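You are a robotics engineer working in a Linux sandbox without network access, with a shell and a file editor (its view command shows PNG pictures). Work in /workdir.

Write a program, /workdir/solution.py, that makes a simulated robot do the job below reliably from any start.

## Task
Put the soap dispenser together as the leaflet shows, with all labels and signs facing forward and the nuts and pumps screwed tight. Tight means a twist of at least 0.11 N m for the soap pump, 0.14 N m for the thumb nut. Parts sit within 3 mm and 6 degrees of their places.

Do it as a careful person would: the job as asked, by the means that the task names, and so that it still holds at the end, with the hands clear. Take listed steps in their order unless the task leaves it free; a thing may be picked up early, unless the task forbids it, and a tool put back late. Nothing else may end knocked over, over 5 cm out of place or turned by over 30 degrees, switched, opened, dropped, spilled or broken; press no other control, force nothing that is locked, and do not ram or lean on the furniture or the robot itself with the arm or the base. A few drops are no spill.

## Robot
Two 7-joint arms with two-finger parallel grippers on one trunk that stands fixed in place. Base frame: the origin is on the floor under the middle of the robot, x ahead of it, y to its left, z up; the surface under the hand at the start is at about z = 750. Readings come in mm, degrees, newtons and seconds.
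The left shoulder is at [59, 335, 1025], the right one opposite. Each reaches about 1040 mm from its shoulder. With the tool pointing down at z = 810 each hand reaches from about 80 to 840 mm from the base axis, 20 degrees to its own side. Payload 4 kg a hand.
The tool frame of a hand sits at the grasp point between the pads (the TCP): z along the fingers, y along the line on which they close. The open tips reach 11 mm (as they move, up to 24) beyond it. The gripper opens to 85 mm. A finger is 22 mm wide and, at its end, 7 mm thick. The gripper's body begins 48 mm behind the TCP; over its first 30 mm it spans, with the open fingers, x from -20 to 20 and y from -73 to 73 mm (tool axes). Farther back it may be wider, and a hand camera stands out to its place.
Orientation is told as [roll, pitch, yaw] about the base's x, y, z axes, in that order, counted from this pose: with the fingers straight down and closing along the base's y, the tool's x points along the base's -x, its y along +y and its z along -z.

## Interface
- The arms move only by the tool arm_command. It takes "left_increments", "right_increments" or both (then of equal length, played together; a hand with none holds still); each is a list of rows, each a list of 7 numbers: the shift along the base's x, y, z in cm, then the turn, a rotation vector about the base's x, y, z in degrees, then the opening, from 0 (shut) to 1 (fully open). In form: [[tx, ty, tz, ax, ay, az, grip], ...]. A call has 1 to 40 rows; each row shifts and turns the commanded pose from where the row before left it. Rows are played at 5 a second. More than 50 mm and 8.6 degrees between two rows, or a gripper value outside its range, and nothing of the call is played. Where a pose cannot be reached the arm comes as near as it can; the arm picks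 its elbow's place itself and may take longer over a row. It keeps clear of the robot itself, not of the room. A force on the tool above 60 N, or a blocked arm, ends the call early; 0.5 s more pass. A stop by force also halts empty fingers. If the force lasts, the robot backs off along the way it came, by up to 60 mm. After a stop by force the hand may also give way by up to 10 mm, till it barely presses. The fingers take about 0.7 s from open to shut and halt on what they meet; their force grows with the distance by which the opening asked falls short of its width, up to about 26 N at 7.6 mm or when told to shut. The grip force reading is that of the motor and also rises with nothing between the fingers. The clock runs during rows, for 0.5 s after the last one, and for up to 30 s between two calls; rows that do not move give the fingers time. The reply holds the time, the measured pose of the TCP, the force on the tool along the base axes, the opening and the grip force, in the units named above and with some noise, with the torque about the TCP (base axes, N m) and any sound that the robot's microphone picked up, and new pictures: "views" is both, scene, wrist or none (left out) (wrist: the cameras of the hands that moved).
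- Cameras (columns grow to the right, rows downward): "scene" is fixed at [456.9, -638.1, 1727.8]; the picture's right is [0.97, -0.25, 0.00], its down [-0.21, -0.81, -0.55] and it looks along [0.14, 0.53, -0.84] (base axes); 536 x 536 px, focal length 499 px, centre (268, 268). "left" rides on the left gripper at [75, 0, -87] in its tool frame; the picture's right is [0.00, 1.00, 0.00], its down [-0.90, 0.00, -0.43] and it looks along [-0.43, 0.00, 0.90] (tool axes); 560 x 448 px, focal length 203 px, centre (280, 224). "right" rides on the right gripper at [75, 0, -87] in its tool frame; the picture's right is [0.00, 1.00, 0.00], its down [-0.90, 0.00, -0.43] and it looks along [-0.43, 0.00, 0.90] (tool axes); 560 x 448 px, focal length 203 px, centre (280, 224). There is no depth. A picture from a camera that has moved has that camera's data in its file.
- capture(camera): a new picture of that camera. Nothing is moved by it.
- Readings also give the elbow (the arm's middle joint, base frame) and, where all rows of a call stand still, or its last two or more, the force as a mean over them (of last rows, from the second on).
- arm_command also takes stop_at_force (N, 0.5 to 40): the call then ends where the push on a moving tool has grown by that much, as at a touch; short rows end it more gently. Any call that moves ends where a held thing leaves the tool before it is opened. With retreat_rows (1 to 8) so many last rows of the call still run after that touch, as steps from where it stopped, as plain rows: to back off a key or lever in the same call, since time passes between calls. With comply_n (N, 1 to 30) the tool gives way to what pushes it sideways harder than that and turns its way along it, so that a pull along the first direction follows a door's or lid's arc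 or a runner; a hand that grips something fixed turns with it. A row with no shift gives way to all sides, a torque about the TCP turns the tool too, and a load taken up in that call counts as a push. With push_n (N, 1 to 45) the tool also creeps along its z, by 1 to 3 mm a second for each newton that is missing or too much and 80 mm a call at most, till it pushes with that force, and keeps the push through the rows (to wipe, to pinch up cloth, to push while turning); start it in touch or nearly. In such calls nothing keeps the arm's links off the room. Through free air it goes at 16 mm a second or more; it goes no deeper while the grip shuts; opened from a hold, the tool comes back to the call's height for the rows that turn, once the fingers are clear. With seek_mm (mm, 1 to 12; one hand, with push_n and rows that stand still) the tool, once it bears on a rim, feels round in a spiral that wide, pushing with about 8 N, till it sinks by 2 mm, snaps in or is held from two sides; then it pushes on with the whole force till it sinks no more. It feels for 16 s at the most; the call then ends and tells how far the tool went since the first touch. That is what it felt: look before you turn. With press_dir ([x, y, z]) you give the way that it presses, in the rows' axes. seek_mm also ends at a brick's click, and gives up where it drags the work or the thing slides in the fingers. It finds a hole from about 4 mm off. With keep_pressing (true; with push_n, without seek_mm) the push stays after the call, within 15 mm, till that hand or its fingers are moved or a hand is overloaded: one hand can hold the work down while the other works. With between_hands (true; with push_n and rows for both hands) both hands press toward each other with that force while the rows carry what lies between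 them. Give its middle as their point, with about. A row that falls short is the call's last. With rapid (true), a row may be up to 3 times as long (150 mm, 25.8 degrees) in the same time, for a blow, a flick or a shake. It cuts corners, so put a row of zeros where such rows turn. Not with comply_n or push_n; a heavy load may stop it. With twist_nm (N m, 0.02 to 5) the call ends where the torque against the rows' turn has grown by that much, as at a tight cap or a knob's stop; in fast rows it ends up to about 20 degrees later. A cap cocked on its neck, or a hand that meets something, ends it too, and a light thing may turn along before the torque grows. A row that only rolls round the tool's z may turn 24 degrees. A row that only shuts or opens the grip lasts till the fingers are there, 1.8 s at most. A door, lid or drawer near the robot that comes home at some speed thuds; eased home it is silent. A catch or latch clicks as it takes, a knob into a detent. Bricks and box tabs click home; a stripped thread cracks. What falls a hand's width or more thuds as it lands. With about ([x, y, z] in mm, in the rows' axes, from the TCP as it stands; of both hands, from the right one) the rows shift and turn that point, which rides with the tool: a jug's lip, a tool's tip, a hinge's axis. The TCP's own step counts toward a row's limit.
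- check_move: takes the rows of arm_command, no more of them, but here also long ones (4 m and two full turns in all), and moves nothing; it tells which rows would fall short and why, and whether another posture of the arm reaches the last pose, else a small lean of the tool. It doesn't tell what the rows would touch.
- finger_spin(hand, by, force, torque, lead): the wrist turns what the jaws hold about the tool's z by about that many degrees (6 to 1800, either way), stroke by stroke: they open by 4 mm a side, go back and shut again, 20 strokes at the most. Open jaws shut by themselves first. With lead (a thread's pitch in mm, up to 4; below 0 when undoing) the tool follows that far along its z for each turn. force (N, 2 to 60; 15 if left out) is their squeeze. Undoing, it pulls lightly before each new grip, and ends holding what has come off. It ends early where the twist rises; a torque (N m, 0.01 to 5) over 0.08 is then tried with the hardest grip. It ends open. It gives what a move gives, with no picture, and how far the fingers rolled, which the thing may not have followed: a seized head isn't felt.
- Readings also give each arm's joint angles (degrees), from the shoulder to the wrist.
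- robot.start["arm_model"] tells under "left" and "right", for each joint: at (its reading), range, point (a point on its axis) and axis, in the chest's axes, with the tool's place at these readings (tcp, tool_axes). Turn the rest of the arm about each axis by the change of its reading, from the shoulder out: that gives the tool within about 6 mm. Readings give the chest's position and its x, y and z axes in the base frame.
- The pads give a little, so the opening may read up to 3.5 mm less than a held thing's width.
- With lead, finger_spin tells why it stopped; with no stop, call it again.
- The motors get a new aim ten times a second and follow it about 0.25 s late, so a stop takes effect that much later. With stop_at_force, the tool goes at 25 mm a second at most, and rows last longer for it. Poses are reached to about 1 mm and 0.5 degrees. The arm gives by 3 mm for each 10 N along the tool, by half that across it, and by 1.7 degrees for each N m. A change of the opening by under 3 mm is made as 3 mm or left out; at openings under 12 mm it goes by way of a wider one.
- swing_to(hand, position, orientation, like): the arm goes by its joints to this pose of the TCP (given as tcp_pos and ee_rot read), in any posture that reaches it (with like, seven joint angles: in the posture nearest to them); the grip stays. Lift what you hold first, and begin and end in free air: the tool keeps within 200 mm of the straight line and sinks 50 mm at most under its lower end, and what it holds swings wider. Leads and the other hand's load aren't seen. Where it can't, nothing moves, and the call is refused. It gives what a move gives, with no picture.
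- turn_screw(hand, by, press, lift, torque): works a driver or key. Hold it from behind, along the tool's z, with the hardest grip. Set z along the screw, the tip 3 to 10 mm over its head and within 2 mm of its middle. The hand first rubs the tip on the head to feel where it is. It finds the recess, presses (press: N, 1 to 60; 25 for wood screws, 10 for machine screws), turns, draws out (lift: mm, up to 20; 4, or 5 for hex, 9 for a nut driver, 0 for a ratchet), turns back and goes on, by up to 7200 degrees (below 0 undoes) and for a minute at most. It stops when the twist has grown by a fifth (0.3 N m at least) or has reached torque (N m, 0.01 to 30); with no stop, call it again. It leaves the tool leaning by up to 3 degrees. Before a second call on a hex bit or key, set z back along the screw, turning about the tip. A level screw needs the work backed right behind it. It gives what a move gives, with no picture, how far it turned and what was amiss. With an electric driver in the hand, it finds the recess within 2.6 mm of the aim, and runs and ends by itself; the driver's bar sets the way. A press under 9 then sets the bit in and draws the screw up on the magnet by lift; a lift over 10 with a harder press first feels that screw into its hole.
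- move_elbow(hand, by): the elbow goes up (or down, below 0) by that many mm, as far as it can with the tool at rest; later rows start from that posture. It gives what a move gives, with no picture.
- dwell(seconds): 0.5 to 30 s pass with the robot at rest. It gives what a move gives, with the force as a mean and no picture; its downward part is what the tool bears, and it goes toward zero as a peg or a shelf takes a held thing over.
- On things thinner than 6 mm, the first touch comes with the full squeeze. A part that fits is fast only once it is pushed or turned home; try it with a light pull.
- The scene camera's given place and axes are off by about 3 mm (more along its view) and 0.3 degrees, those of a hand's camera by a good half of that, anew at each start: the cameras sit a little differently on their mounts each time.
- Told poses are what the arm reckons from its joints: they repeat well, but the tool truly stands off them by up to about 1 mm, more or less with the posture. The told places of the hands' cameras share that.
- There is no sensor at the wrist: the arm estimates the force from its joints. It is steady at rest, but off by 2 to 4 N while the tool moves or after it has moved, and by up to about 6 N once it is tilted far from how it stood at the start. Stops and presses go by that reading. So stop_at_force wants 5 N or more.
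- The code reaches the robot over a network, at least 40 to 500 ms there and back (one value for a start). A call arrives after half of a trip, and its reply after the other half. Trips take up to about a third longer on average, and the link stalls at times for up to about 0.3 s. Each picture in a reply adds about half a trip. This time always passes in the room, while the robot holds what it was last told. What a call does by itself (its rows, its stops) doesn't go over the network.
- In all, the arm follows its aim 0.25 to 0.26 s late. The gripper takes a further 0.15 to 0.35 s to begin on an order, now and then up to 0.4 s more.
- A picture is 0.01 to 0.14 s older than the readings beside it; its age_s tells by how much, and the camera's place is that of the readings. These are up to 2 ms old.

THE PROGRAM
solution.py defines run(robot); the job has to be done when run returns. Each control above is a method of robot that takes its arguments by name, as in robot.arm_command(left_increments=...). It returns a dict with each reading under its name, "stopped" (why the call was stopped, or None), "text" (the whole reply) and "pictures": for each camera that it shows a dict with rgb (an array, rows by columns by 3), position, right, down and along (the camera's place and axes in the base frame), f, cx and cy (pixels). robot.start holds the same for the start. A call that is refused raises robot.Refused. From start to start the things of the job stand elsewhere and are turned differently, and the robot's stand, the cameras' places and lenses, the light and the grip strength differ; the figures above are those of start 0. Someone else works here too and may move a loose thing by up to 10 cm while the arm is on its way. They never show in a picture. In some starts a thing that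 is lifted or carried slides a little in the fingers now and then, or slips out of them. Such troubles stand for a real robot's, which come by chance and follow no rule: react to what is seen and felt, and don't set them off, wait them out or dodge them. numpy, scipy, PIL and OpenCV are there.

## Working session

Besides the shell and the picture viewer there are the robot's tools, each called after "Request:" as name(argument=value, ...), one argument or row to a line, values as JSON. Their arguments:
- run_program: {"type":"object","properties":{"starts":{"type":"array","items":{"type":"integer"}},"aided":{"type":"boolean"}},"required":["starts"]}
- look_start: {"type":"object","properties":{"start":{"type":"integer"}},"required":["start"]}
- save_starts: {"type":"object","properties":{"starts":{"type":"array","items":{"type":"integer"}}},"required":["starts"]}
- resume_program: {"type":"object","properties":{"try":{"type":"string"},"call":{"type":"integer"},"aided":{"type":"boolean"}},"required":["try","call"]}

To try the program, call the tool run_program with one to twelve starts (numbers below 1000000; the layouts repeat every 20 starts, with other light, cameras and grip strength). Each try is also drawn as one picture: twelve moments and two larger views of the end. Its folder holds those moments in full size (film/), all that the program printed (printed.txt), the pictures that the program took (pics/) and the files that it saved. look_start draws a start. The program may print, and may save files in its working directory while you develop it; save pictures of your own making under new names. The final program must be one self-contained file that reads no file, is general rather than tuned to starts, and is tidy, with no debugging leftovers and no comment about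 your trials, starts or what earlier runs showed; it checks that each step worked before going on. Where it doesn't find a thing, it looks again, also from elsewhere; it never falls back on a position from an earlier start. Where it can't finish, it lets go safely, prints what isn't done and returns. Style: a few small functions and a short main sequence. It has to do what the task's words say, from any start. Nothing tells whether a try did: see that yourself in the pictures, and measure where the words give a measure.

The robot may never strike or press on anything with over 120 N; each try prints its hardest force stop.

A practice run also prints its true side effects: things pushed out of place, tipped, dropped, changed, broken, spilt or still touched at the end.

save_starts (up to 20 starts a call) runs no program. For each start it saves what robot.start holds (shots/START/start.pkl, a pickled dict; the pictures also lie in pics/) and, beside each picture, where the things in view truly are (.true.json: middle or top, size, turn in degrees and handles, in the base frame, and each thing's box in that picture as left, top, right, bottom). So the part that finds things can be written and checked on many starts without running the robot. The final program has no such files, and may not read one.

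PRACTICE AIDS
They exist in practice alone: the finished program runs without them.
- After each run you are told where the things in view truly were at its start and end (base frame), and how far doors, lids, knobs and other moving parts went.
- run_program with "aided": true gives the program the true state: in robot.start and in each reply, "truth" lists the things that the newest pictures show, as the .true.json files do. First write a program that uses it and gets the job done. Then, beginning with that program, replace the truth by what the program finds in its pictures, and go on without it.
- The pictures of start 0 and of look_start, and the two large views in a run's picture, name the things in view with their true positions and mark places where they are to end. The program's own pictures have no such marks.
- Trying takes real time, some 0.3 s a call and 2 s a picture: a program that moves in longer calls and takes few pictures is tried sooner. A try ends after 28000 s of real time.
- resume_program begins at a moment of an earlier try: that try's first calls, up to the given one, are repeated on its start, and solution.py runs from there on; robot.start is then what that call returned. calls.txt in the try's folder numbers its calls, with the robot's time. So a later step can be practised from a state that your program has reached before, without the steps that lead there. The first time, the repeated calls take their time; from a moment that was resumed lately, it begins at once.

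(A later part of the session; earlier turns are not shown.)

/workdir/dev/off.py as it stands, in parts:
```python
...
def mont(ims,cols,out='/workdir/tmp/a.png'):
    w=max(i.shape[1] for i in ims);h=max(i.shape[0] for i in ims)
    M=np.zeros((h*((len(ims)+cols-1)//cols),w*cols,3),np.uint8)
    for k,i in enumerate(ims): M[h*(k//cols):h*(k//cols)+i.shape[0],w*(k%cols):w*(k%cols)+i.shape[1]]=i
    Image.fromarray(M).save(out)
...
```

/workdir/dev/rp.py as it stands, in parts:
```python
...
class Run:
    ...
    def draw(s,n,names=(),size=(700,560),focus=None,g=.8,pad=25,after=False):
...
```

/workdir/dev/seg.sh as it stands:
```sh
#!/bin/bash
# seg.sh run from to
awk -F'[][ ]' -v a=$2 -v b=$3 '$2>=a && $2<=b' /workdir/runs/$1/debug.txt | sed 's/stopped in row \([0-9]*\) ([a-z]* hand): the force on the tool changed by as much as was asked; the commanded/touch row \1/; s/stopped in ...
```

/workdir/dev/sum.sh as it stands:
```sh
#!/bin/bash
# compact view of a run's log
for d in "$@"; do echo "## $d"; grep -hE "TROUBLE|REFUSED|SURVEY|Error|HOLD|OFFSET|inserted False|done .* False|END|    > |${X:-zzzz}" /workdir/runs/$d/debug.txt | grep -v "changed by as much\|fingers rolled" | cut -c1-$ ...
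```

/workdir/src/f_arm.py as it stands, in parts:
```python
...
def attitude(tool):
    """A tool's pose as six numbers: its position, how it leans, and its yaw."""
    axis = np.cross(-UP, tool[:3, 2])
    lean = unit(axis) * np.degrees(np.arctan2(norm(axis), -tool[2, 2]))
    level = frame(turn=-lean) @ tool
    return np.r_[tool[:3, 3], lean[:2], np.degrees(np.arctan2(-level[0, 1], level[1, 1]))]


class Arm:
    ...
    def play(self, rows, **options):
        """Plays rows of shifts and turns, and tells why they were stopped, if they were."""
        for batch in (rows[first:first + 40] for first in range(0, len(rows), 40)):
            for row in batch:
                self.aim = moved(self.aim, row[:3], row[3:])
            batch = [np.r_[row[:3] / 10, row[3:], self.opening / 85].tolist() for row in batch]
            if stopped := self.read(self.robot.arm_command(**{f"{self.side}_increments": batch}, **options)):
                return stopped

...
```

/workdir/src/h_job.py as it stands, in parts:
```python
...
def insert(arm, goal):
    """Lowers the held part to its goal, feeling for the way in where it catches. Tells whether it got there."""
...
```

Request:
run_program(
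  starts=[1,7,2,8,9,10],
  aided=true,
)

```text
start 1: the program ran to its end; ended at 2263 s after 877 calls; force stops 0; side effects: none; picture: runs/021_start1/film.png
truly, at the start (base frame, mm): dispenser stand middle [470.0, -117.0, 817.0], turned 92.0 degrees; shampoo refill middle [533.0, 130.0, 825.0], turned -83.0 degrees; shampoo sign middle [427.0, 207.0, 772.0], turned -89.0 degrees; conditioner refill middle [541.0, 287.0, 825.0], turned -94.0 degrees; conditioner sign middle [428.0, 135.0, 772.0], turned -89.0 degrees; body wash refill middle [562.0, 209.0, 825.0], turned -86.0 degrees; body wash sign middle [426.0, 279.0, 772.0], turned -89.0 degrees; lock plate middle [600.0, -83.0, 774.0], turned -83.0 degrees; soap pump middle [543.0, -345.0, 842.0], turned -99.0 degrees; soap pump middle [533.0, -414.0, 842.0], turned -99.0 degrees; soap pump middle [522.0, -483.0, 842.0], turned -99.0 degrees; thumb nut middle [417.0, -482.0, 765.0], turned 130.0 degrees; pump board middle [501.0, -409.0, 809.0], turned -99.0 degrees; refill board middle [502.0, 208.0, 758.0], turned -89.0 degrees; plate rest middle [600.0, -83.0, 760.0], turned -83.0 degrees; dispenser leaflet middle [808.0, -133.0, 883.0], turned -95.0 degrees
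truly, at the end (base frame, mm): dispenser stand middle [470.0, -115.0, 817.0], turned 92.0 degrees; shampoo refill middle [457.0, -186.0, 829.0], turned 90.0 degrees; shampoo sign middle [508.0, -184.0, 776.0], turned -89.0 degrees; conditioner refill middle [455.0, -116.0, 829.0], turned 91.0 degrees; conditioner sign middle [428.0, 135.0, 772.0], turned -89.0 degrees; body wash refill middle [453.0, -46.0, 829.0], turned 91.0 degrees; body wash sign middle [426.0, 278.0, 772.0], turned -89.0 degrees; lock plate middle [455.0, -116.0, 872.0], turned -88.0 degrees; soap pump middle [465.0, -186.0, 855.0], turned 91.0 degrees; soap pump middle [463.0, -116.0, 855.0], turned 90.0 degrees; soap pump middle [461.0, -46.0, 855.0], turned 90.0 degrees; thumb nut middle [459.0, -241.0, 883.0], turned -175.0 degrees; thumb nut middle [451.0, 9.0, 883.0], turned -151.0 degrees; pump board middle [501.0, -409.0, 809.0], turned -99.0 degrees
shampoo sign: the shampoo sign has been moved
shampoo sign: the shampoo sign has been moved
Not done: shampoo sign, conditioner sign, body wash sign

start 7: the program ran to its end; ended at 1394 s after 567 calls; force stops 0; side effects: none; picture: runs/021_start7/film.png
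truly, at the start (base frame, mm): dispenser stand middle [406.0, -63.0, 817.0], turned 96.0 degrees; shampoo refill middle [471.0, 170.0, 825.0], turned -169.0 degrees; shampoo sign middle [330.0, 270.0, 772.0], turned -90.0 degrees; conditioner refill middle [445.0, 348.0, 825.0], turned -95.0 degrees; conditioner sign middle [330.0, 198.0, 772.0], turned -90.0 degrees; body wash refill middle [465.0, 270.0, 825.0], turned -87.0 degrees; body wash sign middle [330.0, 342.0, 772.0], turned -90.0 degrees; lock plate middle [520.0, -45.0, 774.0], turned -90.0 degrees; soap pump middle [469.0, -295.0, 842.0], turned -80.0 degrees; soap pump middle [482.0, -364.0, 842.0], turned -80.0 degrees; soap pump middle [494.0, -433.0, 842.0], turned -80.0 degrees; thumb nut middle [404.0, -360.0, 765.0], turned 137.0 degrees; thumb nut middle [414.0, -470.0, 765.0], turned 156.0 degrees; refill board middle [405.0, 270.0, 758.0], turned -90.0 degrees; pump board middle [450.0, -370.0, 809.0], turned -80.0 degrees; plate rest middle [520.0, -45.0, 760.0], turned -90.0 degrees
truly, at the end (base frame, mm): dispenser stand middle [407.0, -63.0, 817.0], turned 96.0 degrees; shampoo refill middle [399.0, -133.0, 829.0], turned 96.0 degrees; shampoo sign middle [330.0, 270.0, 772.0], turned -90.0 degrees; conditioner refill middle [392.0, -64.0, 829.0], turned 95.0 degrees; conditioner sign middle [330.0, 198.0, 772.0], turned -90.0 degrees; body wash refill middle [385.0, 6.0, 829.0], turned 96.0 degrees; body wash sign middle [330.0, 342.0, 772.0], turned -90.0 degrees; lock plate middle [391.0, -63.0, 872.0], turned -84.0 degrees; soap pump middle [469.0, -295.0, 842.0], turned -80.0 degrees; soap pump middle [482.0, -364.0, 842.0], turned -80.0 degrees; soap pump middle [494.0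, -433.0, 842.0], turned -80.0 degrees; thumb nut middle [404.0, -360.0, 765.0], turned 137.0 degrees; thumb nut middle [404.0, -188.0, 883.0], turned 180.0 degrees; pump board middle [450.0, -370.0, 809.0], turned -80.0 degrees; refill board middle [405.0, 270.0, 758.0], turned -90.0 degrees
left thumb nut: the left thumb nut is not where it was
Not done: left thumb nut, right thumb nut, shampoo pump, conditioner pump, body wash pump, shampoo sign, conditioner sign, body wash sign

start 2: the program ran to its end; ended at 346 s after 125 calls; force stops 0; side effects: soap bottle2 is still touched; picture: runs/021_start2/film.png
truly, at the start (base frame, mm): dispenser stand middle [407.0, -11.0, 817.0], turned -103.0 degrees; shampoo refill middle [484.0, 214.0, 825.0], turned 97.0 degrees; shampoo sign middle [380.0, 320.0, 772.0], turned -90.0 degrees; conditioner refill middle [495.0, 398.0, 825.0], turned -95.0 degrees; conditioner sign middle [380.0, 248.0, 772.0], turned -90.0 degrees; body wash refill middle [632.0, 275.0, 774.0], turned -18.0 degrees; body wash sign middle [380.0, 392.0, 772.0], turned -90.0 degrees; lock plate middle [549.0, -4.0, 774.0], turned -96.0 degrees; soap pump middle [509.0, -251.0, 842.0], turned -92.0 degrees; soap pump middle [506.0, -321.0, 842.0], turned -92.0 degrees; soap pump middle [504.0, -391.0, 842.0], turned -92.0 degrees; thumb nut middle [305.0, -388.0, 757.0], turned -42.0 degrees; thumb nut middle [565.0, -267.0, 765.0], turned -155.0 degrees; refill board middle [455.0, 320.0, 758.0], turned -90.0 degrees; pump board middle [474.0, -320.0, 809.0], turned -92.0 degrees; plate rest middle [549.0, -4.0, 760.0], turned -96.0 degrees
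truly, at the end (base frame, mm): dispenser stand middle [407.0, -11.0, 817.0], turned -103.0 degrees; shampoo refill middle [436.0, 55.0, 829.0], turned -102.0 degrees; shampoo sign middle [380.0, 320.0, 772.0], turned -90.0 degrees; conditioner refill middle [421.0, -14.0, 829.0], turned -103.0 degrees; conditioner sign middle [380.0, 248.0, 772.0], turned -90.0 degrees; body wash refill middle [408.0, -136.0, 1056.0], turned 141.0 degrees; lock plate middle [549.0, -4.0, 774.0], turned -96.0 degrees; soap pump middle [509.0, -251.0, 842.0], turned -92.0 degrees; soap pump middle [506.0, -321.0, 842.0], turned -92.0 degrees; soap pump middle [504.0, -391.0, 842.0], turned -92.0 degrees; thumb nut middle [305.0, -388.0, 757.0], turned -42.0 degrees; thumb nut middle [565.0, -267.0, 765.0], turned -155.0 degrees; pump board middle [474.0, -320.0, 809.0], turned -92.0 degrees; plate rest middle [549.0, -4.0, 760.0], turned -96.0 degrees
body wash refill: the arm fell short
body wash refill: it found no way there; nothing moved
body wash refill: it found no way there; nothing moved
body wash refill: it found no way there; nothing moved
body wash refill: it found no way there; nothing moved
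body wash refill: it found no way there; nothing moved
body wash refill: it found no way there; nothing moved
body wash refill: it found no way there; nothing moved
parking: it found no way there; nothing moved
parking: it found no way there; nothing moved
parking: it found no way there; nothing moved
Not done: body wash refill, lock plate, left thumb nut, right thumb nut, shampoo pump, conditioner pump, body wash pump, shampoo sign, conditioner sign, body wash sign

start 8: the program ran to its end; ended at 2730 s after 1011 calls; force stops 0; side effects: none; picture: runs/021_start8/film.png
truly, at the start (base frame, mm): dispenser stand middle [453.0, -29.0, 817.0], turned 100.0 degrees; shampoo refill middle [585.0, 193.0, 825.0], turned 130.0 degrees; shampoo sign middle [430.0, 270.0, 772.0], turned -90.0 degrees; conditioner refill middle [545.0, 348.0, 825.0], turned -95.0 degrees; conditioner sign middle [430.0, 198.0, 772.0], turned -90.0 degrees; body wash refill middle [565.0, 270.0, 825.0], turned -87.0 degrees; body wash sign middle [430.0, 342.0, 772.0], turned -90.0 degrees; lock plate middle [605.0, -13.0, 774.0], turned -77.0 degrees; soap pump middle [565.0, -295.0, 842.0], turned -103.0 degrees; soap pump middle [549.0, -364.0, 842.0], turned -103.0 degrees; soap pump middle [533.0, -432.0, 842.0], turned -103.0 degrees; thumb nut middle [447.0, -294.0, 765.0], turned -6.0 degrees; thumb nut middle [410.0, -421.0, 765.0], turned 3.0 degrees; pump board middle [518.0, -356.0, 809.0], turned -103.0 degrees; plate rest middle [605.0, -13.0, 760.0], turned -77.0 degrees
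truly, at the end (base frame, mm): dispenser stand middle [453.0, -28.0, 817.0], turned 99.0 degrees; shampoo refill middle [449.0, -99.0, 829.0], turned 98.0 degrees; shampoo sign middle [430.0, 269.0, 772.0], turned 90.0 degrees; conditioner refill middle [438.0, -30.0, 829.0], turned 98.0 degrees; conditioner sign middle [429.0, 198.0, 772.0], turned -90.0 degrees; body wash refill middle [427.0, 39.0, 829.0], turned 98.0 degrees; body wash sign middle [429.0, 342.0, 772.0], turned -90.0 degrees; lock plate middle [438.0, -29.0, 872.0], turned -81.0 degrees; soap pump middle [435.0, 40.0, 855.0], turned 98.0 degrees; soap pump middle [457.0, -98.0, 855.0], turned 97.0 degrees; soap pump middle [446.0, -29.0, 855.0], turned 97.0 degrees; thumb nut middle [419.0, 93.0, 883.0], turned -5.0 degrees; thumb nut middle [458.0, -154.0, 883.0], turned 167.0 degrees; pump board middle [518.0, -356.0, 809.0], turned -103.0 degrees; refill board middle [504.0, 270.0, 758.0], turned -90.0 degrees
conditioner refill: the arm fell short
shampoo sign: there is no room to take it
shampoo sign: there is no room to take it
shampoo sign: there is no room to take it
shampoo sign: there is no room to take it
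shampoo sign: there is no room to take it
shampoo sign: the shampoo sign is not where it was
Not done: shampoo sign, conditioner sign, body wash sign

start 9: the program ran to its end; ended at 1685 s after 669 calls; force stops 0; side effects: none; picture: runs/021_start9/film.png
truly, at the start (base frame, mm): dispenser stand middle [488.0, -113.0, 817.0], turned 61.0 degrees; shampoo refill middle [541.0, 178.0, 825.0], turned 117.0 degrees; shampoo sign middle [480.0, 170.0, 772.0], turned -90.0 degrees; conditioner refill middle [717.0, 132.0, 817.0], turned 87.0 degrees; conditioner sign middle [480.0, 98.0, 772.0], turned -90.0 degrees; body wash refill middle [615.0, 170.0, 825.0], turned -87.0 degrees; body wash sign middle [480.0, 242.0, 772.0], turned -90.0 degrees; lock plate middle [660.0, -141.0, 774.0], turned -90.0 degrees; soap pump middle [622.0, -355.0, 842.0], turned -95.0 degrees; soap pump middle [617.0, -425.0, 842.0], turned -95.0 degrees; soap pump middle [611.0, -495.0, 842.0], turned -95.0 degrees; thumb nut middle [447.0, -340.0, 757.0], turned 10.0 degrees; thumb nut middle [450.0, -414.0, 757.0], turned -53.0 degrees; refill board middle [555.0, 170.0, 758.0], turned -90.0 degrees; pump board middle [585.0, -423.0, 809.0], turned -95.0 degrees; plate rest middle [660.0, -141.0, 760.0], turned -90.0 degrees
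truly, at the end (base frame, mm): dispenser stand middle [530.0, -23.0, 822.0], turned 61.0 degrees; shampoo refill middle [483.0, -77.0, 831.0], turned 61.0 degrees; shampoo sign middle [479.0, 171.0, 772.0], turned -90.0 degrees; conditioner refill middle [517.0, -16.0, 834.0], turned 60.0 degrees; conditioner sign middle [479.0, 99.0, 772.0], turned -90.0 degrees; body wash refill middle [551.0, 46.0, 836.0], turned 61.0 degrees; body wash sign middle [479.0, 243.0, 772.0], turned -90.0 degrees; lock plate middle [516.0, -17.0, 876.0], turned -119.0 degrees; soap pump middle [622.0, -355.0, 842.0], turned -95.0 degrees; soap pump middle [617.0, -425.0, 842.0], turned -95.0 degrees; soap pump middle [611.0, -495.0, 842.0], turned -95.0 degrees; thumb nut middle [454.0, -126.0, 883.0], turned 12.0 degrees; thumb nut middle [577.0, 92.0, 891.0], turned -42.0 degrees; pump board middle [585.0, -423.0, 809.0], turned -95.0 degrees
shampoo refill: the arm fell short
right thumb nut: the right thumb nut has been moved
right thumb nut: the right thumb nut has been moved
right thumb nut: it slipped out of the fingers
right thumb nut: it slipped out of the fingers
right thumb nut: the arm fell short
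right thumb nut: it slipped out of the fingers
Not done: right thumb nut, shampoo pump, conditioner pump, body wash pump, shampoo sign, conditioner sign, body wash sign

start 10: the program ran to its end; ended at 845 s after 232 calls; force stops 0; side effects: none; picture: runs/021_start10/film.png
truly, at the start (base frame, mm): dispenser stand middle [388.0, -97.0, 817.0], turned -89.0 degrees; shampoo refill middle [447.0, 132.0, 825.0], turned -164.0 degrees; shampoo sign middle [380.0, 220.0, 772.0], turned -90.0 degrees; conditioner refill middle [495.0, 298.0, 825.0], turned -95.0 degrees; conditioner sign middle [380.0, 148.0, 772.0], turned -90.0 degrees; body wash refill middle [515.0, 220.0, 825.0], turned -87.0 degrees; body wash sign middle [380.0, 292.0, 772.0], turned -90.0 degrees; lock plate middle [539.0, -58.0, 774.0], turned -91.0 degrees; soap pump middle [487.0, -335.0, 842.0], turned -90.0 degrees; soap pump middle [487.0, -405.0, 842.0], turned -90.0 degrees; soap pump middle [487.0, -475.0, 842.0], turned -90.0 degrees; thumb nut middle [510.0, -285.0, 762.0], turned 179.0 degrees; thumb nut middle [357.0, -281.0, 761.0], turned -173.0 degrees; pump board middle [455.0, -405.0, 809.0], turned -90.0 degrees; dispenser leaflet middle [751.0, -161.0, 883.0], turned -90.0 degrees; plate rest middle [539.0, -58.0, 760.0], turned -91.0 degrees
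truly, at the end (base frame, mm): dispenser stand middle [385.0, -99.0, 817.0], turned -90.0 degrees; shampoo refill middle [400.0, -30.0, 829.0], turned -90.0 degrees; shampoo sign middle [380.0, 220.0, 772.0], turned -90.0 degrees; conditioner refill middle [400.0, -99.0, 829.0], turned -90.0 degrees; conditioner sign middle [380.0, 148.0, 772.0], turned -90.0 degrees; body wash refill middle [400.0, -169.0, 829.0], turned -89.0 degrees; body wash sign middle [380.0, 292.0, 772.0], turned -90.0 degrees; lock plate middle [399.0, -100.0, 872.0], turned -90.0 degrees; soap pump middle [487.0, -335.0, 842.0], turned -90.0 degrees; soap pump middle [487.0, -405.0, 842.0], turned -90.0 degrees; soap pump middle [487.0, -475.0, 842.0], turned -90.0 degrees; thumb nut middle [510.0, -285.0, 762.0], turned 179.0 degrees; thumb nut middle [357.0, -281.0, 761.0], turned -173.0 degrees; pump board middle [455.0, -405.0, 809.0], turned -90.0 degrees
left thumb nut: there is no room to take it
left thumb nut: there is no room to take it
left thumb nut: there is no room to take it
left thumb nut: there is no room to take it
left thumb nut: there is no room to take it
left thumb nut: there is no room to take it
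left thumb nut: there is no room to take it
left thumb nut: there is no room to take it
Not done: left thumb nut, right thumb nut, shampoo pump, conditioner pump, body wash pump, shampoo sign, conditioner sign, body wash sign
```

```bash
cd /workdir; W=230 X="inserted True|=====  *[a-c,e-z]" dev/sum.sh 021_start1 | sed 's/arm_command//' | head -90
```

```text
## 021_start1
[0 0s] ===== survey
[0 0s] SURVEY
[30 75s] ===== shampoo refill
[49 158s] OFFSET [-2.6  2.4  0. ]
[50 163s]  inserted True [ 0.9 -0.8  0.4] [-0.4 -0.5  0. ]
[61 190s] ===== conditioner refill
[84 247s] OFFSET [ 0.3 -3.5  0. ]
[85 252s]  inserted True [0.6 0.2 1.4] [-0.1  0.4 -0.1]
[98 282s] ===== body wash refill
[121 341s] OFFSET [2.1 2.8 0. ]
[122 346s]  inserted True [-0.3 -1.   0.1] [-0.1  0.3  0.3]
[138 388s] ===== lock plate
[160 438s] OFFSET [-2.  -0.3  0. ]
[162 451s]  inserted True [ 1.9  0.8 -0.5] [ 0.   0.1 -0. ]
[169 469s] ===== left thumb nut
[190 527s] OFFSET [ 2.1 -1.3  0. ]
[192 541s]    >  r stopped in row 2 (right hand): it sank and bears again, or is held from two sides; the commanded pos the right tool went since the first touch: [-1.1, 1.8, -3.5] [460.2, -235.6, 911.9] F [0.8, 0.6, 2.
[193 543s]  inserted True [-1.   2.   0.8] [-1.3 -0.3 -0.7]
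[291 762s] ===== right thumb nut
[291 762s] SURVEY
[330 867s] OFFSET [-0.6  2.4  0. ]
[332 880s]    >  r stopped in row 2 (right hand): it sank and bears again, or is held from two sides; the commanded pos the right tool went since the first touch: [-0.3, -2.7, -3.3] [450.0, 7.3, 908.2] F [-1.5, 0.9, 1.9
[333 881s]  inserted True [-0.4 -3.2  0.1] [ 1.1 -0.6  0.5]
[433 1103s] ===== shampoo pump
[456 1166s]  inserted True [-0.2  0.3  1.2] [-0.1 -0.1  0.1]
[505 1282s] ===== conditioner pump
[527 1350s]    >  r stopped in row 2 (right hand): it sank and bears again, or is held from two sides; the commanded pos the right tool went since the first touch: [0.6, 1.6, -9.2] [455.4, -113.5, 913.1] F [-0.4, 0.4, 4
[528 1352s]  inserted True [0.9 2.4 0.8] [-0.5  0.3 -0.2]
[577 1465s] ===== body wash pump
[598 1528s]  inserted True [-0.1 -0.3  0.6] [-0.1  0.1  0.1]
[647 1644s] ===== shampoo sign
[672 1711s] OFFSET [-1.2 -2.2  0. ]
[674 1717s]    >  l stopped in row 2 (left hand): it sank and bears again, or is held from two sides; the commanded pose the left tool went since the first touch: [1.1, 0.8, -7.8] [427.4, 205.2, 792.3] F [-0.7, 0.2, -0.
[675 1719s]  inserted True [ 1.8  0.5 -0.7] [ 0.1 -0.3  0.3]
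[689 1752s] TROUBLE the shampoo sign has been moved @ home_in<approach<pick<advance<persist<run
[725 1860s]  look l 427.6,205.6,987.0 lean 0,-0 yaw 1 roll -155/-152 HOLD change [ 3.1 -0.3 -0.3] [ 0.3  6.2 -0.3] held ERR [ 0.   0.5 -0.7] y0 T8
[729 1874s]  inserted True [ 0.1 -1.  -0.3] [ 0.3 -0.1 -0.2]
[754 1944s]  inserted True [ 0.1 -0.3 -0.5] [-0.3 -0.3  0. ]
[781 2014s]  inserted True [-0.2 -0.4  0.6] [ 0.  -0.1 -0.2]
[788 2031s] SURVEY
[819 2113s] TROUBLE the shampoo sign has been moved @ home_in<approach<pick<advance<persist<run
[839 2163s]  look r 419.3,207.6,983.9 lean 0,-30 yaw 1 roll 94/96 HOLD change [-4.3 -0.3  2.1] [ 0.4 -7.6 -0.4] held ERR [ 0.5 -0.4 -0.8] y1 T9
[843 2177s]  inserted True [-0.3  0.5 -0.1] [ 0.7 -0.3  0.1]
[868 2240s]  look r 515.0,-184.5,983.2 lean -0,25 yaw -178 roll -11/-17 HOLD change [-1.2 -0.1  0.1] [ 0.1 -0.3 -0.2] held ERR [-0.5  0.5 -0.7] y-179 T1
[872 2254s]  inserted True [-0.4 -0.2  0.9] [-0.1  0.  -0.2]
[874 2257s] ===== done shampoo sign False
[874 2257s] ===== parking
[877 2263s] END cpu 101
```

```bash
cd /workdir; dev/seg.sh 021_start1 647 790 175 | grep -v "^\[[0-9]* [0-9]*s\]  look.*[0-9]$" | head -90
```

```text
[647 1644s]   find body wash pump 2 v True q 0.72/0.72 n1 452.5,-46.1,881.3 y90.8 t0.1 ERR [-1.   0.   0.3] y1 T0 0.1s
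[647 1644s]   orient body wash pump True 72/0 64/0 62/0 62/0 60/0 60/0 59/0 60/0 59/0 56/0 55/0 57/0 60/0 61/0 61/0 62/0 56/0 64/0 452.5,-46.1,881.2 y90.8 t0.1 ERR [-1.   0.  
[647 1644s] IN_PLACE body wash pump True [-0.1  0.  -0.2] [-0. -0. -1.] left -1
[647 1644s] ===== done body wash pump True
[647 1644s] ===== shampoo sign
[655 1666s]   find refill board 2 v True q 0.85/0.85 n1 502.0,208.3,750.0 y-89.2 t0.0 ERR [-0.   0.3 -0. ] y-0 T0 0.1s
[655 1666s]   find shampoo sign 2 v True q 0.81/0.81 n1 426.8,205.9,758.4 y-89.2 t0.0 ERR [-0.2 -1.1  0.4] y-0 T0 0.1s
[655 1666s]   orient shampoo sign False 80/-2 80/0 426.7,205.8,758.6 y90.8 t0.0 ERR [-0.3 -1.2  0.6] y180 T0
[657 1670s]   find refill board 3 v True q 0.84/0.84 n1 502.0,208.1,750.0 y-89.3 t0.0 ERR [ 0.   0.1 -0. ] y-0 T0 0.1s
[657 1670s]   find shampoo sign 3 v True q 0.83/0.83 n1 427.1,206.3,757.6 y90.7 t0.0 ERR [ 0.1 -0.7 -0.4] y180 T0 0.1s
[657 1670s]   orient shampoo sign True 83/2 83/-2 427.2,206.3,757.6 y90.8 t0.0 ERR [ 0.2 -0.7 -0.4] y180 T0
[657 1670s] IN_PLACE shampoo sign False [392.7  68.3  -4.3] [-0.   0.1 -1. ] 
[657 1670s] PLAN shampoo sign left grip [  0.    0.   34.8  -0.    0.  -90. ] to refill board 0.0,-75.0,8.0 y0.0 t0.0 rolls -145 35 0.1s
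[660 1678s]   find shampoo sign 1 v True q 0.82/0.82 n1 427.4,207.7,757.5 y90.7 t0.0 ERR [ 0.4  0.7 -0.5] y180 T0 0.0s
[663 1687s]   find shampoo sign 2 v True q 0.82/0.82 n1 427.4,206.9,757.2 y90.7 t0.0 ERR [ 0.4 -0.1 -0.8] y180 T0 0.0s
[666 1692s]  picked shampoo sign l 427.0,206.9,805.7 lean -0,-0 yaw 1 roll -134/-146 gap 52.1
[669 1700s]   find refill board 1 v True q 0.82/0.82 n1 502.4,207.8,750.0 y-89.3 t0.0 ERR [ 0.4 -0.2 -0. ] y-0 T0 0.0s
[672 1711s]   find refill board 2 v True q 0.80/0.80 n1 501.9,208.0,750.0 y-89.3 t0.0 ERR [-0.1 -0.  -0. ] y-0 T0 0.1s
[672 1711s] OFFSET [-1.2 -2.2  0. ]
[672 1711s]  insert goal 426.0,204.7,793.0 aim err [-0.1 -0.1  0.3] [ 0.2  0.1 -0.1]
[673 1714s]    > l touch row 11  [425.8, 204.4, 800.1] F [-0.4, 0.9, 1.2] [0.03, 0.09, 0.02] gap 52.1
[674 1717s]    > l stopped in row 2 (left hand): it sank and bears again, or is held from two sides; the commanded pose the left tool went since the first touch: [1.1, 0.8, -7
[675 1719s]    > l touch row 4 p [427.8, 205.2, 792.3] F [-0.5, -0.6, 1.3] [0.23, 0.06, -0.09] gap 52.1
[675 1719s]  inserted True [ 1.8  0.5 -0.7] [ 0.1 -0.3  0.3]
[675 1719s]  let go l 427.8,205.2,792.3 lean 0,-0 yaw -179 roll 24/36 321.8,32.7,7.5 y179.2 t0.3
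[682 1735s]   find refill board 2 v True q 0.83/0.83 n1 502.0,207.7,750.0 y-89.1 t0.0 ERR [-0.   0.7 -0. ] y-0 T0 0.1s
[682 1735s]   find shampoo sign 2 v True q 0.86/0.86 n1 428.0,205.2,757.0 y-89.0 t0.3 ERR [-0.   0.1 -1. ] y-180 T0 0.1s
[682 1735s]   orient shampoo sign False 87/2 86/0 428.0,205.1,757.0 y-89.1 t0.3 ERR [-0.1  0.1 -1. ] y180 T0
[684 1740s]   find refill board 3 v True q 0.84/0.84 n1 502.1,207.5,750.0 y-89.0 t0.0 ERR [ 0.1  0.5 -0. ] y-0 T0 0.1s
[684 1740s]   find shampoo sign 3 v True q 0.87/0.87 n1 428.0,205.0,757.1 y-89.0 t0.3 ERR [-0.1 -0.  -0.9] y180 T0 0.1s
[684 1740s]   orient shampoo sign True 87/2 87/-3 427.9,205.0,757.1 y-89.1 t0.3 ERR [-0.1 -0.  -0.9] y180 T0
[684 1740s] IN_PLACE shampoo sign False [391.4  67.5  -4.7] [ -0.    0.5 179.1] 
[684 1740s] PLAN shampoo sign right grip [-0.  -7.1 33.2 25.  -0.  90. ] to stand -70.0,-35.0,12.0 y0.0 t0.0 rolls 85 -16 0.4s
[689 1752s]   find shampoo sign 1 v True q 0.86/0.86 n1 423.6,201.7,757.9 y-91.9 t10.8 ERR [-2.2 -1.8 -0.3] y177 T0 0.0s
[689 1752s] TROUBLE the shampoo sign has been moved @ home_in<approach<pick<advance<persist<run
[695 1770s]   find refill board 2 v True q 0.84/0.84 n1 501.8,207.6,750.0 y-89.0 t0.0 ERR [-0.2  0.6 -0. ] y-0 T0 0.1s
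[695 1770s]   find shampoo sign 2 v True q 0.83/0.83 n1 423.7,203.9,758.2 y-89.7 t8.5 ERR [-2.2 -0.6  0. ] y179 T0 0.1s
[695 1770s]   orient shampoo sign False 82/1 82/0 423.8,204.0,758.1 y-89.8 t8.5 ERR [-2.2 -0.5 -0. ] y179 T0
[697 1775s]   find refill board 3 v True q 0.84/0.84 n1 502.0,207.5,750.0 y-89.0 t0.0 ERR [ 0.   0.5 -0. ] y-0 T0 0.1s
[697 1775s]   find shampoo sign 3 v True q 0.82/0.82 n1 423.8,204.1,758.0 y-89.3 t8.5 ERR [-2.2 -0.4 -0.1] y180 T0 0.1s
[697 1775s]   orient shampoo sign False 82/1 82/0 423.8,204.0,758.0 y-89.3 t8.5 ERR [-2.2 -0.5 -0.1] y180 T0
[700 1785s]   find refill board 4 v True q 0.83/0.83 n1 502.1,207.6,750.0 y-89.0 t0.0 ERR [ 0.1  0.6 -0. ] y-0 T0 0.1s
[700 1785s]   find shampoo sign 4 v True q 0.80/0.80 n1 423.9,204.0,757.9 y-89.1 t8.5 ERR [-2.1 -0.5 -0.2] y180 T0 0.1s
[700 1785s]   orient shampoo sign False 80/1 80/0 423.9,204.0,757.9 y-89.1 t8.5 ERR [-2.1 -0.5 -0.2] y180 T0
[704 1797s]   find refill board 5 v True q 0.83/0.83 n1 502.1,207.5,750.0 y-89.1 t0.0 ERR [ 0.1  0.5 -0. ] y-0 T0 0.1s
[704 1797s]   find shampoo sign 5 v True q 0.81/0.81 n1 423.9,204.1,757.9 y-88.8 t8.5 ERR [-2.1 -0.4 -0.2] y-180 T0 0.1s
[704 1797s]   orient shampoo sign False 81/1 81/4 423.9,204.0,758.0 y91.2 t8.5 ERR [-2.1 -0.4 -0.2] y0 T0
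[708 1809s]   find refill board 6 v True q 0.83/0.83 n1 502.1,207.4,750.0 y-89.1 t0.0 ERR [ 0.1  0.4 -0. ] y-0 T0 0.2s
[708 1809s]   find shampoo sign 6 v True q 0.80/0.80 n1 423.9,204.1,757.9 y90.8 t8.5 ERR [-2.1 -0.4 -0.3] y-0 T0 0.1s
[708 1809s]   orient shampoo sign False 80/4 80/1 423.9,204.1,757.9 y90.8 t8.5 ERR [-2.1 -0.4 -0.3] y-0 T0
[712 1827s]   find refill board 7 v True q 0.82/0.82 n1 502.1,207.4,750.0 y-89.1 t0.0 ERR [ 0.1  0.4 -0. ] y-0 T0 0.2s
[712 1827s]   find shampoo sign 7 v True q 0.81/0.81 n1 423.9,204.1,757.9 y90.6 t8.5 ERR [-2.1 -0.4 -0.3] y-0 T0 0.1s
[712 1827s]   orient shampoo sign True 81/4 81/-6 423.9,204.1,757.9 y90.6 t8.5 ERR [-2.1 -0.4 -0.3] y-0 T0
[712 1827s] IN_PLACE shampoo sign False [390.7  71.6  -4. ] [ 8.3  2.  -1.4] 
[712 1827s] PLAN shampoo sign left grip [-0.  -0.  34.8  0.  -0.  90. ] to refill board 0.0,-75.0,8.0 y0.0 t0.0 rolls 22 -145 0.1s
[716 1837s]   find shampoo sign 1 v True q 0.84/0.84 n1 423.7,204.4,758.1 y90.8 t8.5 ERR [-2.3 -0.1 -0. ] y-0 T0 0.0s
[719 1846s]   find shampoo sign 2 v True q 0.81/0.81 n1 423.6,204.2,757.6 y91.0 t8.5 ERR [-2.4 -0.3 -0.6] y-0 T0 0.0s
[722 1852s]  picked shampoo sign l 428.3,205.4,807.0 lean -2,8 yaw -179 roll 2/22 gap 52.4
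[725 1860s]   find refill board 1 v True q 0.80/0.80 n1 502.2,207.3,750.0 y-89.1 t0.0 ERR [ 0.2  0.3 -0. ] y-0 T0 0.0s
[728 1870s]   find refill board 2 v True q 0.77/0.77 n1 502.3,207.3,750.0 y-89.0 t0.0 ERR [ 0.3  0.3 -0. ] y-0 T0 0.1s
[728 1870s]  insert goal 426.7,206.0,793.8 aim err [ 0.8 -0.  -0.9] [-0.2 -0.2 -0. ]
[729 1874s]    > l touch row 12  [426.8, 205.0, 793.5] F [0.8, 0.1, 0.9] [0.29, 0.33, 0.04] gap 52.4
[729 1874s]  inserted True [ 0.1 -1.  -0.3] [ 0.3 -0.1 -0.2]
[729 1874s]  let go l 426.8,205.0,793.5 lean 1,-6 yaw 0 roll -139/-131 321.7,33.0,7.9 y179.0 t0.2
[736 1894s]   find refill board 2 v True q 0.84/0.84 n1 501.6,207.4,750.0 y-89.1 t0.0 ERR [-0.4  0.4 -0. ] y-0 T0 0.1s
[736 1894s]   find shampoo sign 2 v True q 0.82/0.82 n1 427.0,205.9,758.1 y-89.1 t0.3 ERR [ 0.  -1.1  0.1] y-0 T0 0.1s
[736 1894s]   orient shampoo sign False 82/-2 82/0 427.0,206.0,758.1 y91.0 t0.3 ERR [ 0.  -1.1  0.1] y180 T0
[738 1899s]   find refill board 3 v True q 0.84/0.84 n1 501.7,207.4,750.0 y-89.0 t0.0 ERR [-0.3  0.4 -0. ] y-0 T0 0.1s
[738 1899s]   find shampoo sign 3 v True q 0.86/0.86 n1 427.3,206.5,757.3 y90.9 t0.3 ERR [ 0.3 -0.5 -0.7] y180 T0 0.1s
[738 1899s]   orient shampoo sign True 86/1 86/-3 427.3,206.5,757.2 y90.9 t0.3 ERR [ 0.3 -0.5 -0.8] y180 T0
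[738 1899s] IN_PLACE shampoo sign False [393.   68.1  -4.6] [-0.1 -0.2 -0.9] 
[738 1899s] PLAN shampoo sign left grip [  0.    0.   34.8  -0.    0.  -90. ] to refill board 0.0,-75.0,8.0 y0.0 t0.0 rolls -144 35 0.1s
[741 1906s]   find shampoo sign 1 v True q 0.85/0.85 n1 427.4,207.6,757.5 y91.1 t0.3 ERR [ 0.4  0.6 -0.5] y-180 T0 0.0s
[744 1916s]   find shampoo sign 2 v True q 0.86/0.86 n1 427.5,207.0,757.5 y91.1 t0.3 ERR [ 0.4 -0.1 -0.5] y-180 T0 0.0s
[747 1922s]  picked shampoo sign l 428.1,207.1,806.5 lean 0,0 yaw 1 roll -146/-146 gap 52.1
[750 1930s]   find refill board 1 v True q 0.81/0.81 n1 502.4,207.7,750.0 y-89.2 t0.0 ERR [ 0.4 -0.3 -0. ] y-0 T0 0.0s
[753 1940s]   find refill board 2 v True q 0.79/0.79 n1 501.9,207.6,750.0 y-89.2 t0.0 ERR [-0.1 -0.4 -0. ] y-0 T0 0.1s
[753 1940s]  insert goal 427.0,206.5,793.0 aim err [-0.  -0.2  0.9] [-0.1  0.  -0.1]
[754 1944s]    > l touch row 14  [427.1, 206.2, 792.5] F [-0.3, 0.5, 0.6] [-0.08, 0.12, 0.07] gap 52.1
[754 1944s]  inserted True [ 0.1 -0.3 -0.5] [-0.3 -0.3  0. ]
[754 1944s]  let go l 427.1,206.2,792.5 lean -0,-1 yaw -179 roll 13/36 322.5,33.3,7.7 y179.0 t0.5
[761 1960s]   find refill board 2 v True q 0.84/0.84 n1 501.7,207.9,750.0 y-89.2 t0.0 ERR [-0.3 -0.1 -0. ] y-0 T0 0.1s
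[761 1960s]   find shampoo sign 2 v True q 0.84/0.84 n1 427.7,206.0,757.2 y-89.8 t0.4 ERR [-0.4  0.  -0.8] y-180 T0 0.1s
[761 1960s]   orient shampoo sign False 84/1 84/0 427.7,206.0,757.1 y-89.7 t0.4 ERR [-0.3  0.1 -0.9] y-180 T0
[763 1965s]   find refill board 3 v True q 0.85/0.85 n1 501.8,207.9,750.0 y-89.2 t0.0 ERR [-0.2 -0.1 -0. ] y-0 T0 0.1s
[763 1965s]   find shampoo sign 3 v True q 0.85/0.85 n1 427.7,205.9,757.2 y-89.7 t0.4 ERR [-0.4 -0.1 -0.8] y-180 T0 0.1s
[763 1965s]   orient shampoo sign True 86/1 86/-3 427.7,205.8,757.2 y-89.6 t0.4 ERR [-0.4 -0.1 -0.8] y-180 T0
[763 1965s] IN_PLACE shampoo sign False [392.3  67.8  -4.6] [  0.6   0.5 178.6] 
[763 1965s] PLAN shampoo sign right grip [-0.  -7.1 33.2 25.  -0.  90. ] to stand -70.0,-35.0,12.0 y0.0 t0.0 rolls 85 -16 0.5s
[768 1977s]   find shampoo sign 1 v True q 0.78/0.78 n1 428.3,205.4,757.5 y-89.7 t0.4 ERR [ 0.2 -0.5 -0.5] y-180 T0 0.0s
```

```bash
cd /workdir; cat > tmp/t1.py <<'E'
import sys; sys.path.insert(0,'/workdir/dev')
from rp import *
R=Run('021_start1')
N=[n for n in R.looks if 650<n<720][:16]
ims=[R.draw(n,[],size=(345,280),focus='shampoo sign',pad=14,g=1) for n in N]
mont(ims,4)
for n in N: print(n,attitude(R.looks[n]['tool']).round())
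E
OMP_NUM_THREADS=1 python3 tmp/t1.py
```

```text
653 [ 443.  265.  975.    0.    0. -106.]
655 [376. 173. 975.   0.   0.  34.]
657 [475. 172. 976.  -0.   0. 144.]
660 [426. 206. 968.  -0.  -0.   0.]
663 [427. 207. 819.   0.   0.   0.]
669 [ 427.  207.  985.   -0.   -0. -179.]
672 [ 427.  207.  813.    0.    0. -179.]
680 [ 444.  264.  975.   -0.   -0. -106.]
682 [377. 172. 974.  -0.  -0.  34.]
684 [475. 170. 974.   0.   0. 144.]
689 [419. 204. 972.   1. -25.   1.]
693 [ 442.  261.  975.   -0.   -0. -106.]
695 [375. 172. 974.   0.   0.  33.]
697 [475. 167. 975.   0.   0. 144.]
700 [430. 144. 841.   0.  -0.  93.]
704 [ 484.  217.  843.   -0.   -0. -166.]
```

View /workdir/tmp/a.png

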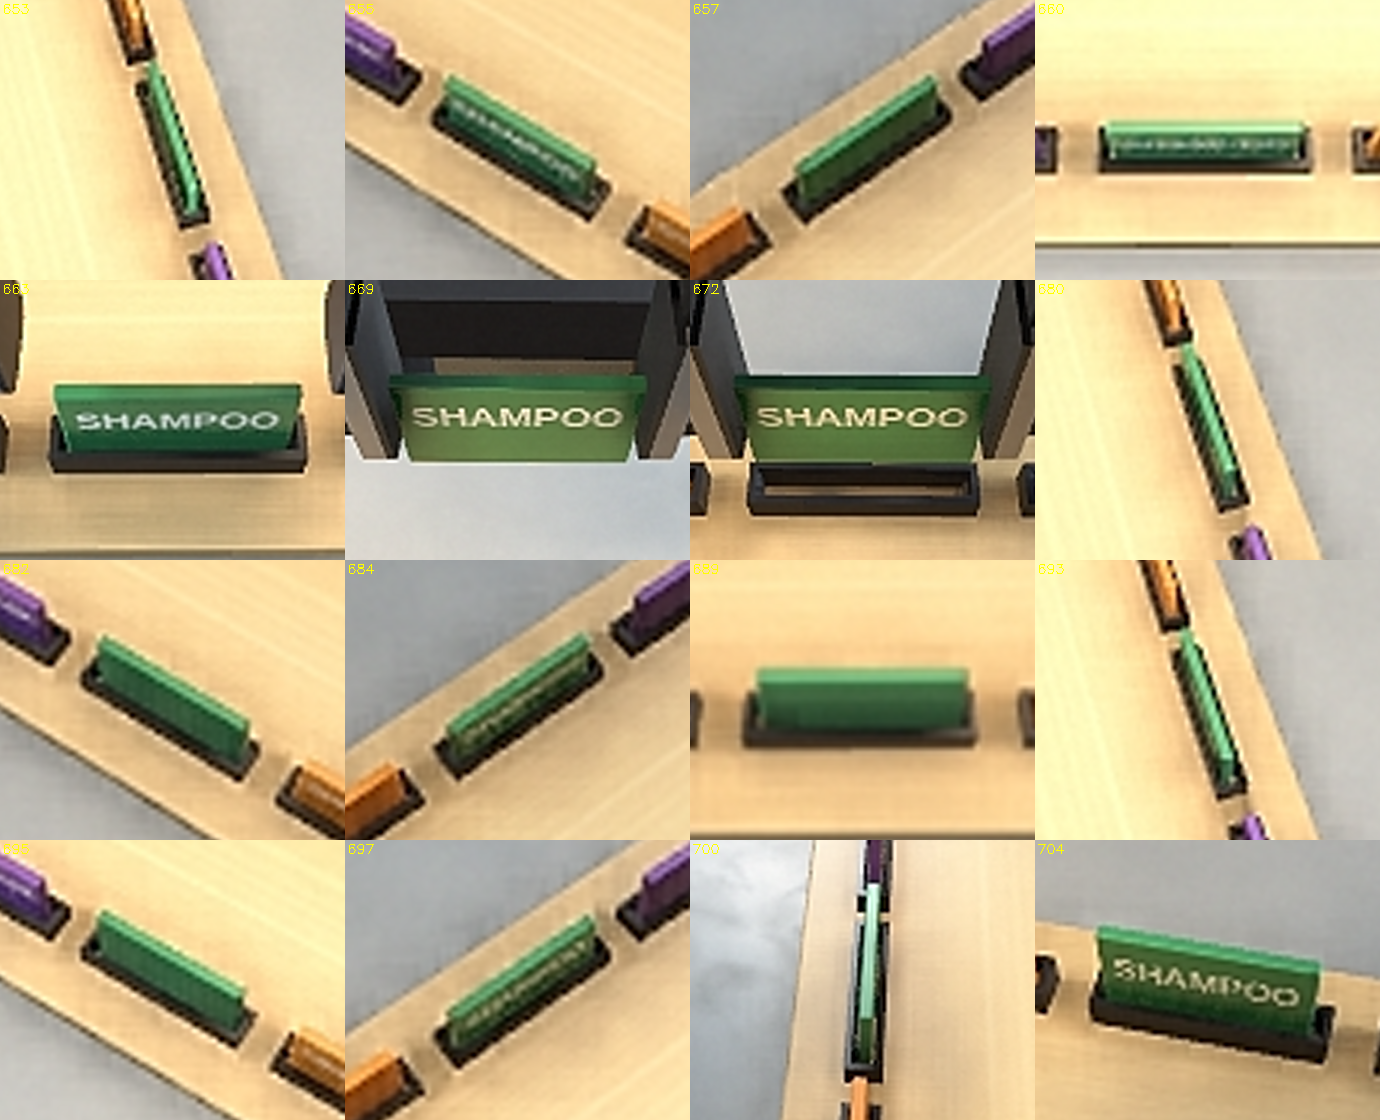

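```bash
cd /workdir; W=210 X="inserted True|=====  *[a-c,e-z]" dev/sum.sh 021_start9 | sed 's/arm_command//' | head -60; W=210 X="inserted True|=====  *[a-c,e-z]" dev/sum.sh 021_start7 | sed 's/arm_command//' | tail -n 22
```

```text
## 021_start9
[0 0s] ===== survey
[0 0s] SURVEY
[31 77s] ===== shampoo refill
[52 156s] OFFSET [-2.6  2.4  0. ]
[54 177s]    >  l stopped in row 2 (left hand): it sank and bears again, or is held from two sides; the commanded pose the left tool went since the first touch: [4.7, -2.0, -22.7] [441.9, -166.8, 893
[55 179s]  inserted True [ 5.3 -3.2  0. ] [-1.3  0.2 -0.5]
[57 182s] TROUBLE the arm fell short @ follow<let_go<put<advance<persist<run
[85 242s]  look r 439.7,-166.9,928.0 lean 0,0 yaw -149 roll 10/-1 HOLD change [0.9 0.1 0.9] [0.1 0.4 4.6] held ERR [-1.2 -0.7 -1.8] y0 T0
[86 246s]  inserted True [-0.   0.   0.4] [-0.1  0.3 -0.1]
[95 267s] ===== conditioner refill
[118 318s] OFFSET [ 0.3 -3.5  0. ]
[120 340s]    >  l  the left tool went since the first touch: [5.4, -1.2, -1.2] [480.2, -110.0, 893.6] F [-2.3, 0.9, 7.8] [0.73, 0.18, 0.06] gap 23.1
[120 340s]  inserted False [ 5.8 -0.6  1.6] [ 0.3  0.2 -2.8]
[123 343s]  look l 473.9,-105.9,1081.3 lean -0,0 yaw 136 roll 2/5 HOLD change [0.9 1.7 2.9] [-0.7 -0.2 -1.9] held ERR [-1.  -0.4  0. ] y1 T0
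[127 357s]  inserted True [-0.2 -0.5  1.8] [ 0.   0.3 -0.1]
[140 387s] ===== body wash refill
[163 442s] OFFSET [2.1 2.8 0. ]
[165 464s]    >  l  the left tool went since the first touch: [-4.2, -3.7, -1.7] [504.5, -45.4, 894.0] F [3.1, -2.0, 7.2] [0.41, -0.22, 0.12] gap 23.1
[166 465s]  inserted True [-4.8 -4.2  0.7] [-0.2 -0.9 -0.3]
[175 484s] ===== lock plate
[196 529s] OFFSET [-2.  -0.3  0. ]
[198 542s]  inserted True [1.9 0.8 0.8] [-0.  -0.   0.3]
[205 558s] ===== left thumb nut
[224 605s] OFFSET [ 2.1 -1.3  0. ]
[226 619s]    >  r stopped in row 2 (right hand): it sank and bears again, or is held from two sides; the commanded pos the right tool went since the first touch: [-2.2, 1.6, -5.7] [414.5, -214.9, 90
[227 620s]  inserted True [-1.5  1.5 -2.8] [0.1 0.  0.9]
[323 819s] ===== right thumb nut
[342 867s] OFFSET [-0.6  2.4  0. ]
[344 876s]    >  r stopped in row 2 (right hand): it sank and bears again, or is held from two sides; the commanded pos the right tool went since the first touch: [-0.3, -0.4, -0.5] [534.3, 3.4, 906.
[345 878s]  inserted True [ 0.5 -2.4 -1.3] [ 0.8 -0.8 -0.2]
[366 925s] TROUBLE the right thumb nut has been moved @ home_in<approach<screw<advance<persist<run
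[371 937s] SURVEY
[399 1006s] TROUBLE the right thumb nut has been moved @ home_in<approach<screw<advance<persist<run
[404 1019s] SURVEY
[543 1353s]    >  r stopped in row 3 (right hand): the held thing left the tool; the commanded pose is now the measured  [534.6, -7.7, 989.6] F [-1.0, -0.1, -0.6] [0.0, 0.13, -0.21] gap 0.0
[543 1353s] TROUBLE it slipped out of the fingers @ read<play<follow<rise<look_from<home_in<put<advance
[545 1356s] SURVEY
[607 1524s]    >  l stopped in row 3 (left hand): the held thing left the tool; the commanded pose is now the measured o [551.0, 47.1, 983.2] F [-1.0, -3.9, 0.8] [0.54, -0.18, 0.14] gap 0.0
[607 1524s] TROUBLE it slipped out of the fingers @ read<play<follow<rise<look_from<home_in<put<advance
[609 1526s] SURVEY
[664 1677s] TROUBLE the arm fell short @ follow<pick<advance<persist<run<run
[665 1678s]    >  l stopped in row 3 (left hand): the held thing left the tool; the commanded pose is now the measured o [572.0, 80.1, 984.7] F [-0.1, -5.4, 1.8] [0.82, 0.01, 0.02] gap 0.0
[665 1678s] TROUBLE it slipped out of the fingers @ read<play<follow<rise<travel<recover<persist
[665 1678s] ===== done right thumb nut False
[665 1678s] ===== parking
[669 1685s] END cpu 138
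[61 188s] ===== conditioner refill
[84 246s] OFFSET [ 0.3 -3.5  0. ]
[86 268s]    >  l  the left tool went since the first touch: [-0.4, -5.0, -1.7] [391.6, -73.5, 893.9] F [-0.5, 1.8, 5.7] [0.29, 0.65, 0.06] gap 24.3
[87 270s]  inserted True [-0.2 -4.7 -0.1] [ 0.1  0.5 -1.4]
[101 303s] ===== body wash refill
[129 374s] OFFSET [2.1 2.8 0. ]
[130 378s]  inserted True [ 0.6 -0.6  0.8] [0.3 0.2 0. ]
[146 418s] ===== lock plate
[168 470s] OFFSET [-2.  -0.3  0. ]
[171 498s]    >  r  the right tool went since the first touch: [-6.2, -0.1, -0.4] [382.7, -65.1, 916.9] F [-0.2, -0.7, 8.8] [-0.07, -0.14, -0.24] gap 44.0
[171 498s]  inserted False [-7.1 -0.9 29.5] [ 0.1 -0.4  0.1]
[180 524s]    >  r stopped in row 2 (right hand): it sank and bears again, or is held from two sides; the commanded pos the right tool went since the first touch: [0.0, -3.6, -5.7] [392.9, -65.5, 911
[182 532s]    >  r stopped in row 2 (right hand): it sank and bears again, or is held from two sides; the commanded pos the right tool went since the first touch: [-2.7, 0.0, -7.5] [390.4, -64.6, 888
[183 533s]  inserted True [-1.  -0.8  1.3] [-0.5 -0.5  0. ]
[190 551s] ===== left thumb nut
[209 602s] OFFSET [ 2.1 -1.3  0. ]
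[211 616s]    >  r stopped in row 2 (right hand): it sank and bears again, or is held from two sides; the commanded pos the right tool went since the first touch: [-2.2, 0.9, -4.1] [402.9, -188.8, 90
[212 617s]  inserted True [-1.8  1.3 -0.1] [-0.2  0.4  0.1]
[222 640s] TROUBLE the left thumb nut is not where it was @ home_in<approach<screw<advance<persist<run
[562 1381s] ===== done left thumb nut False
[562 1381s] ===== parking
[567 1394s] END cpu 63
```

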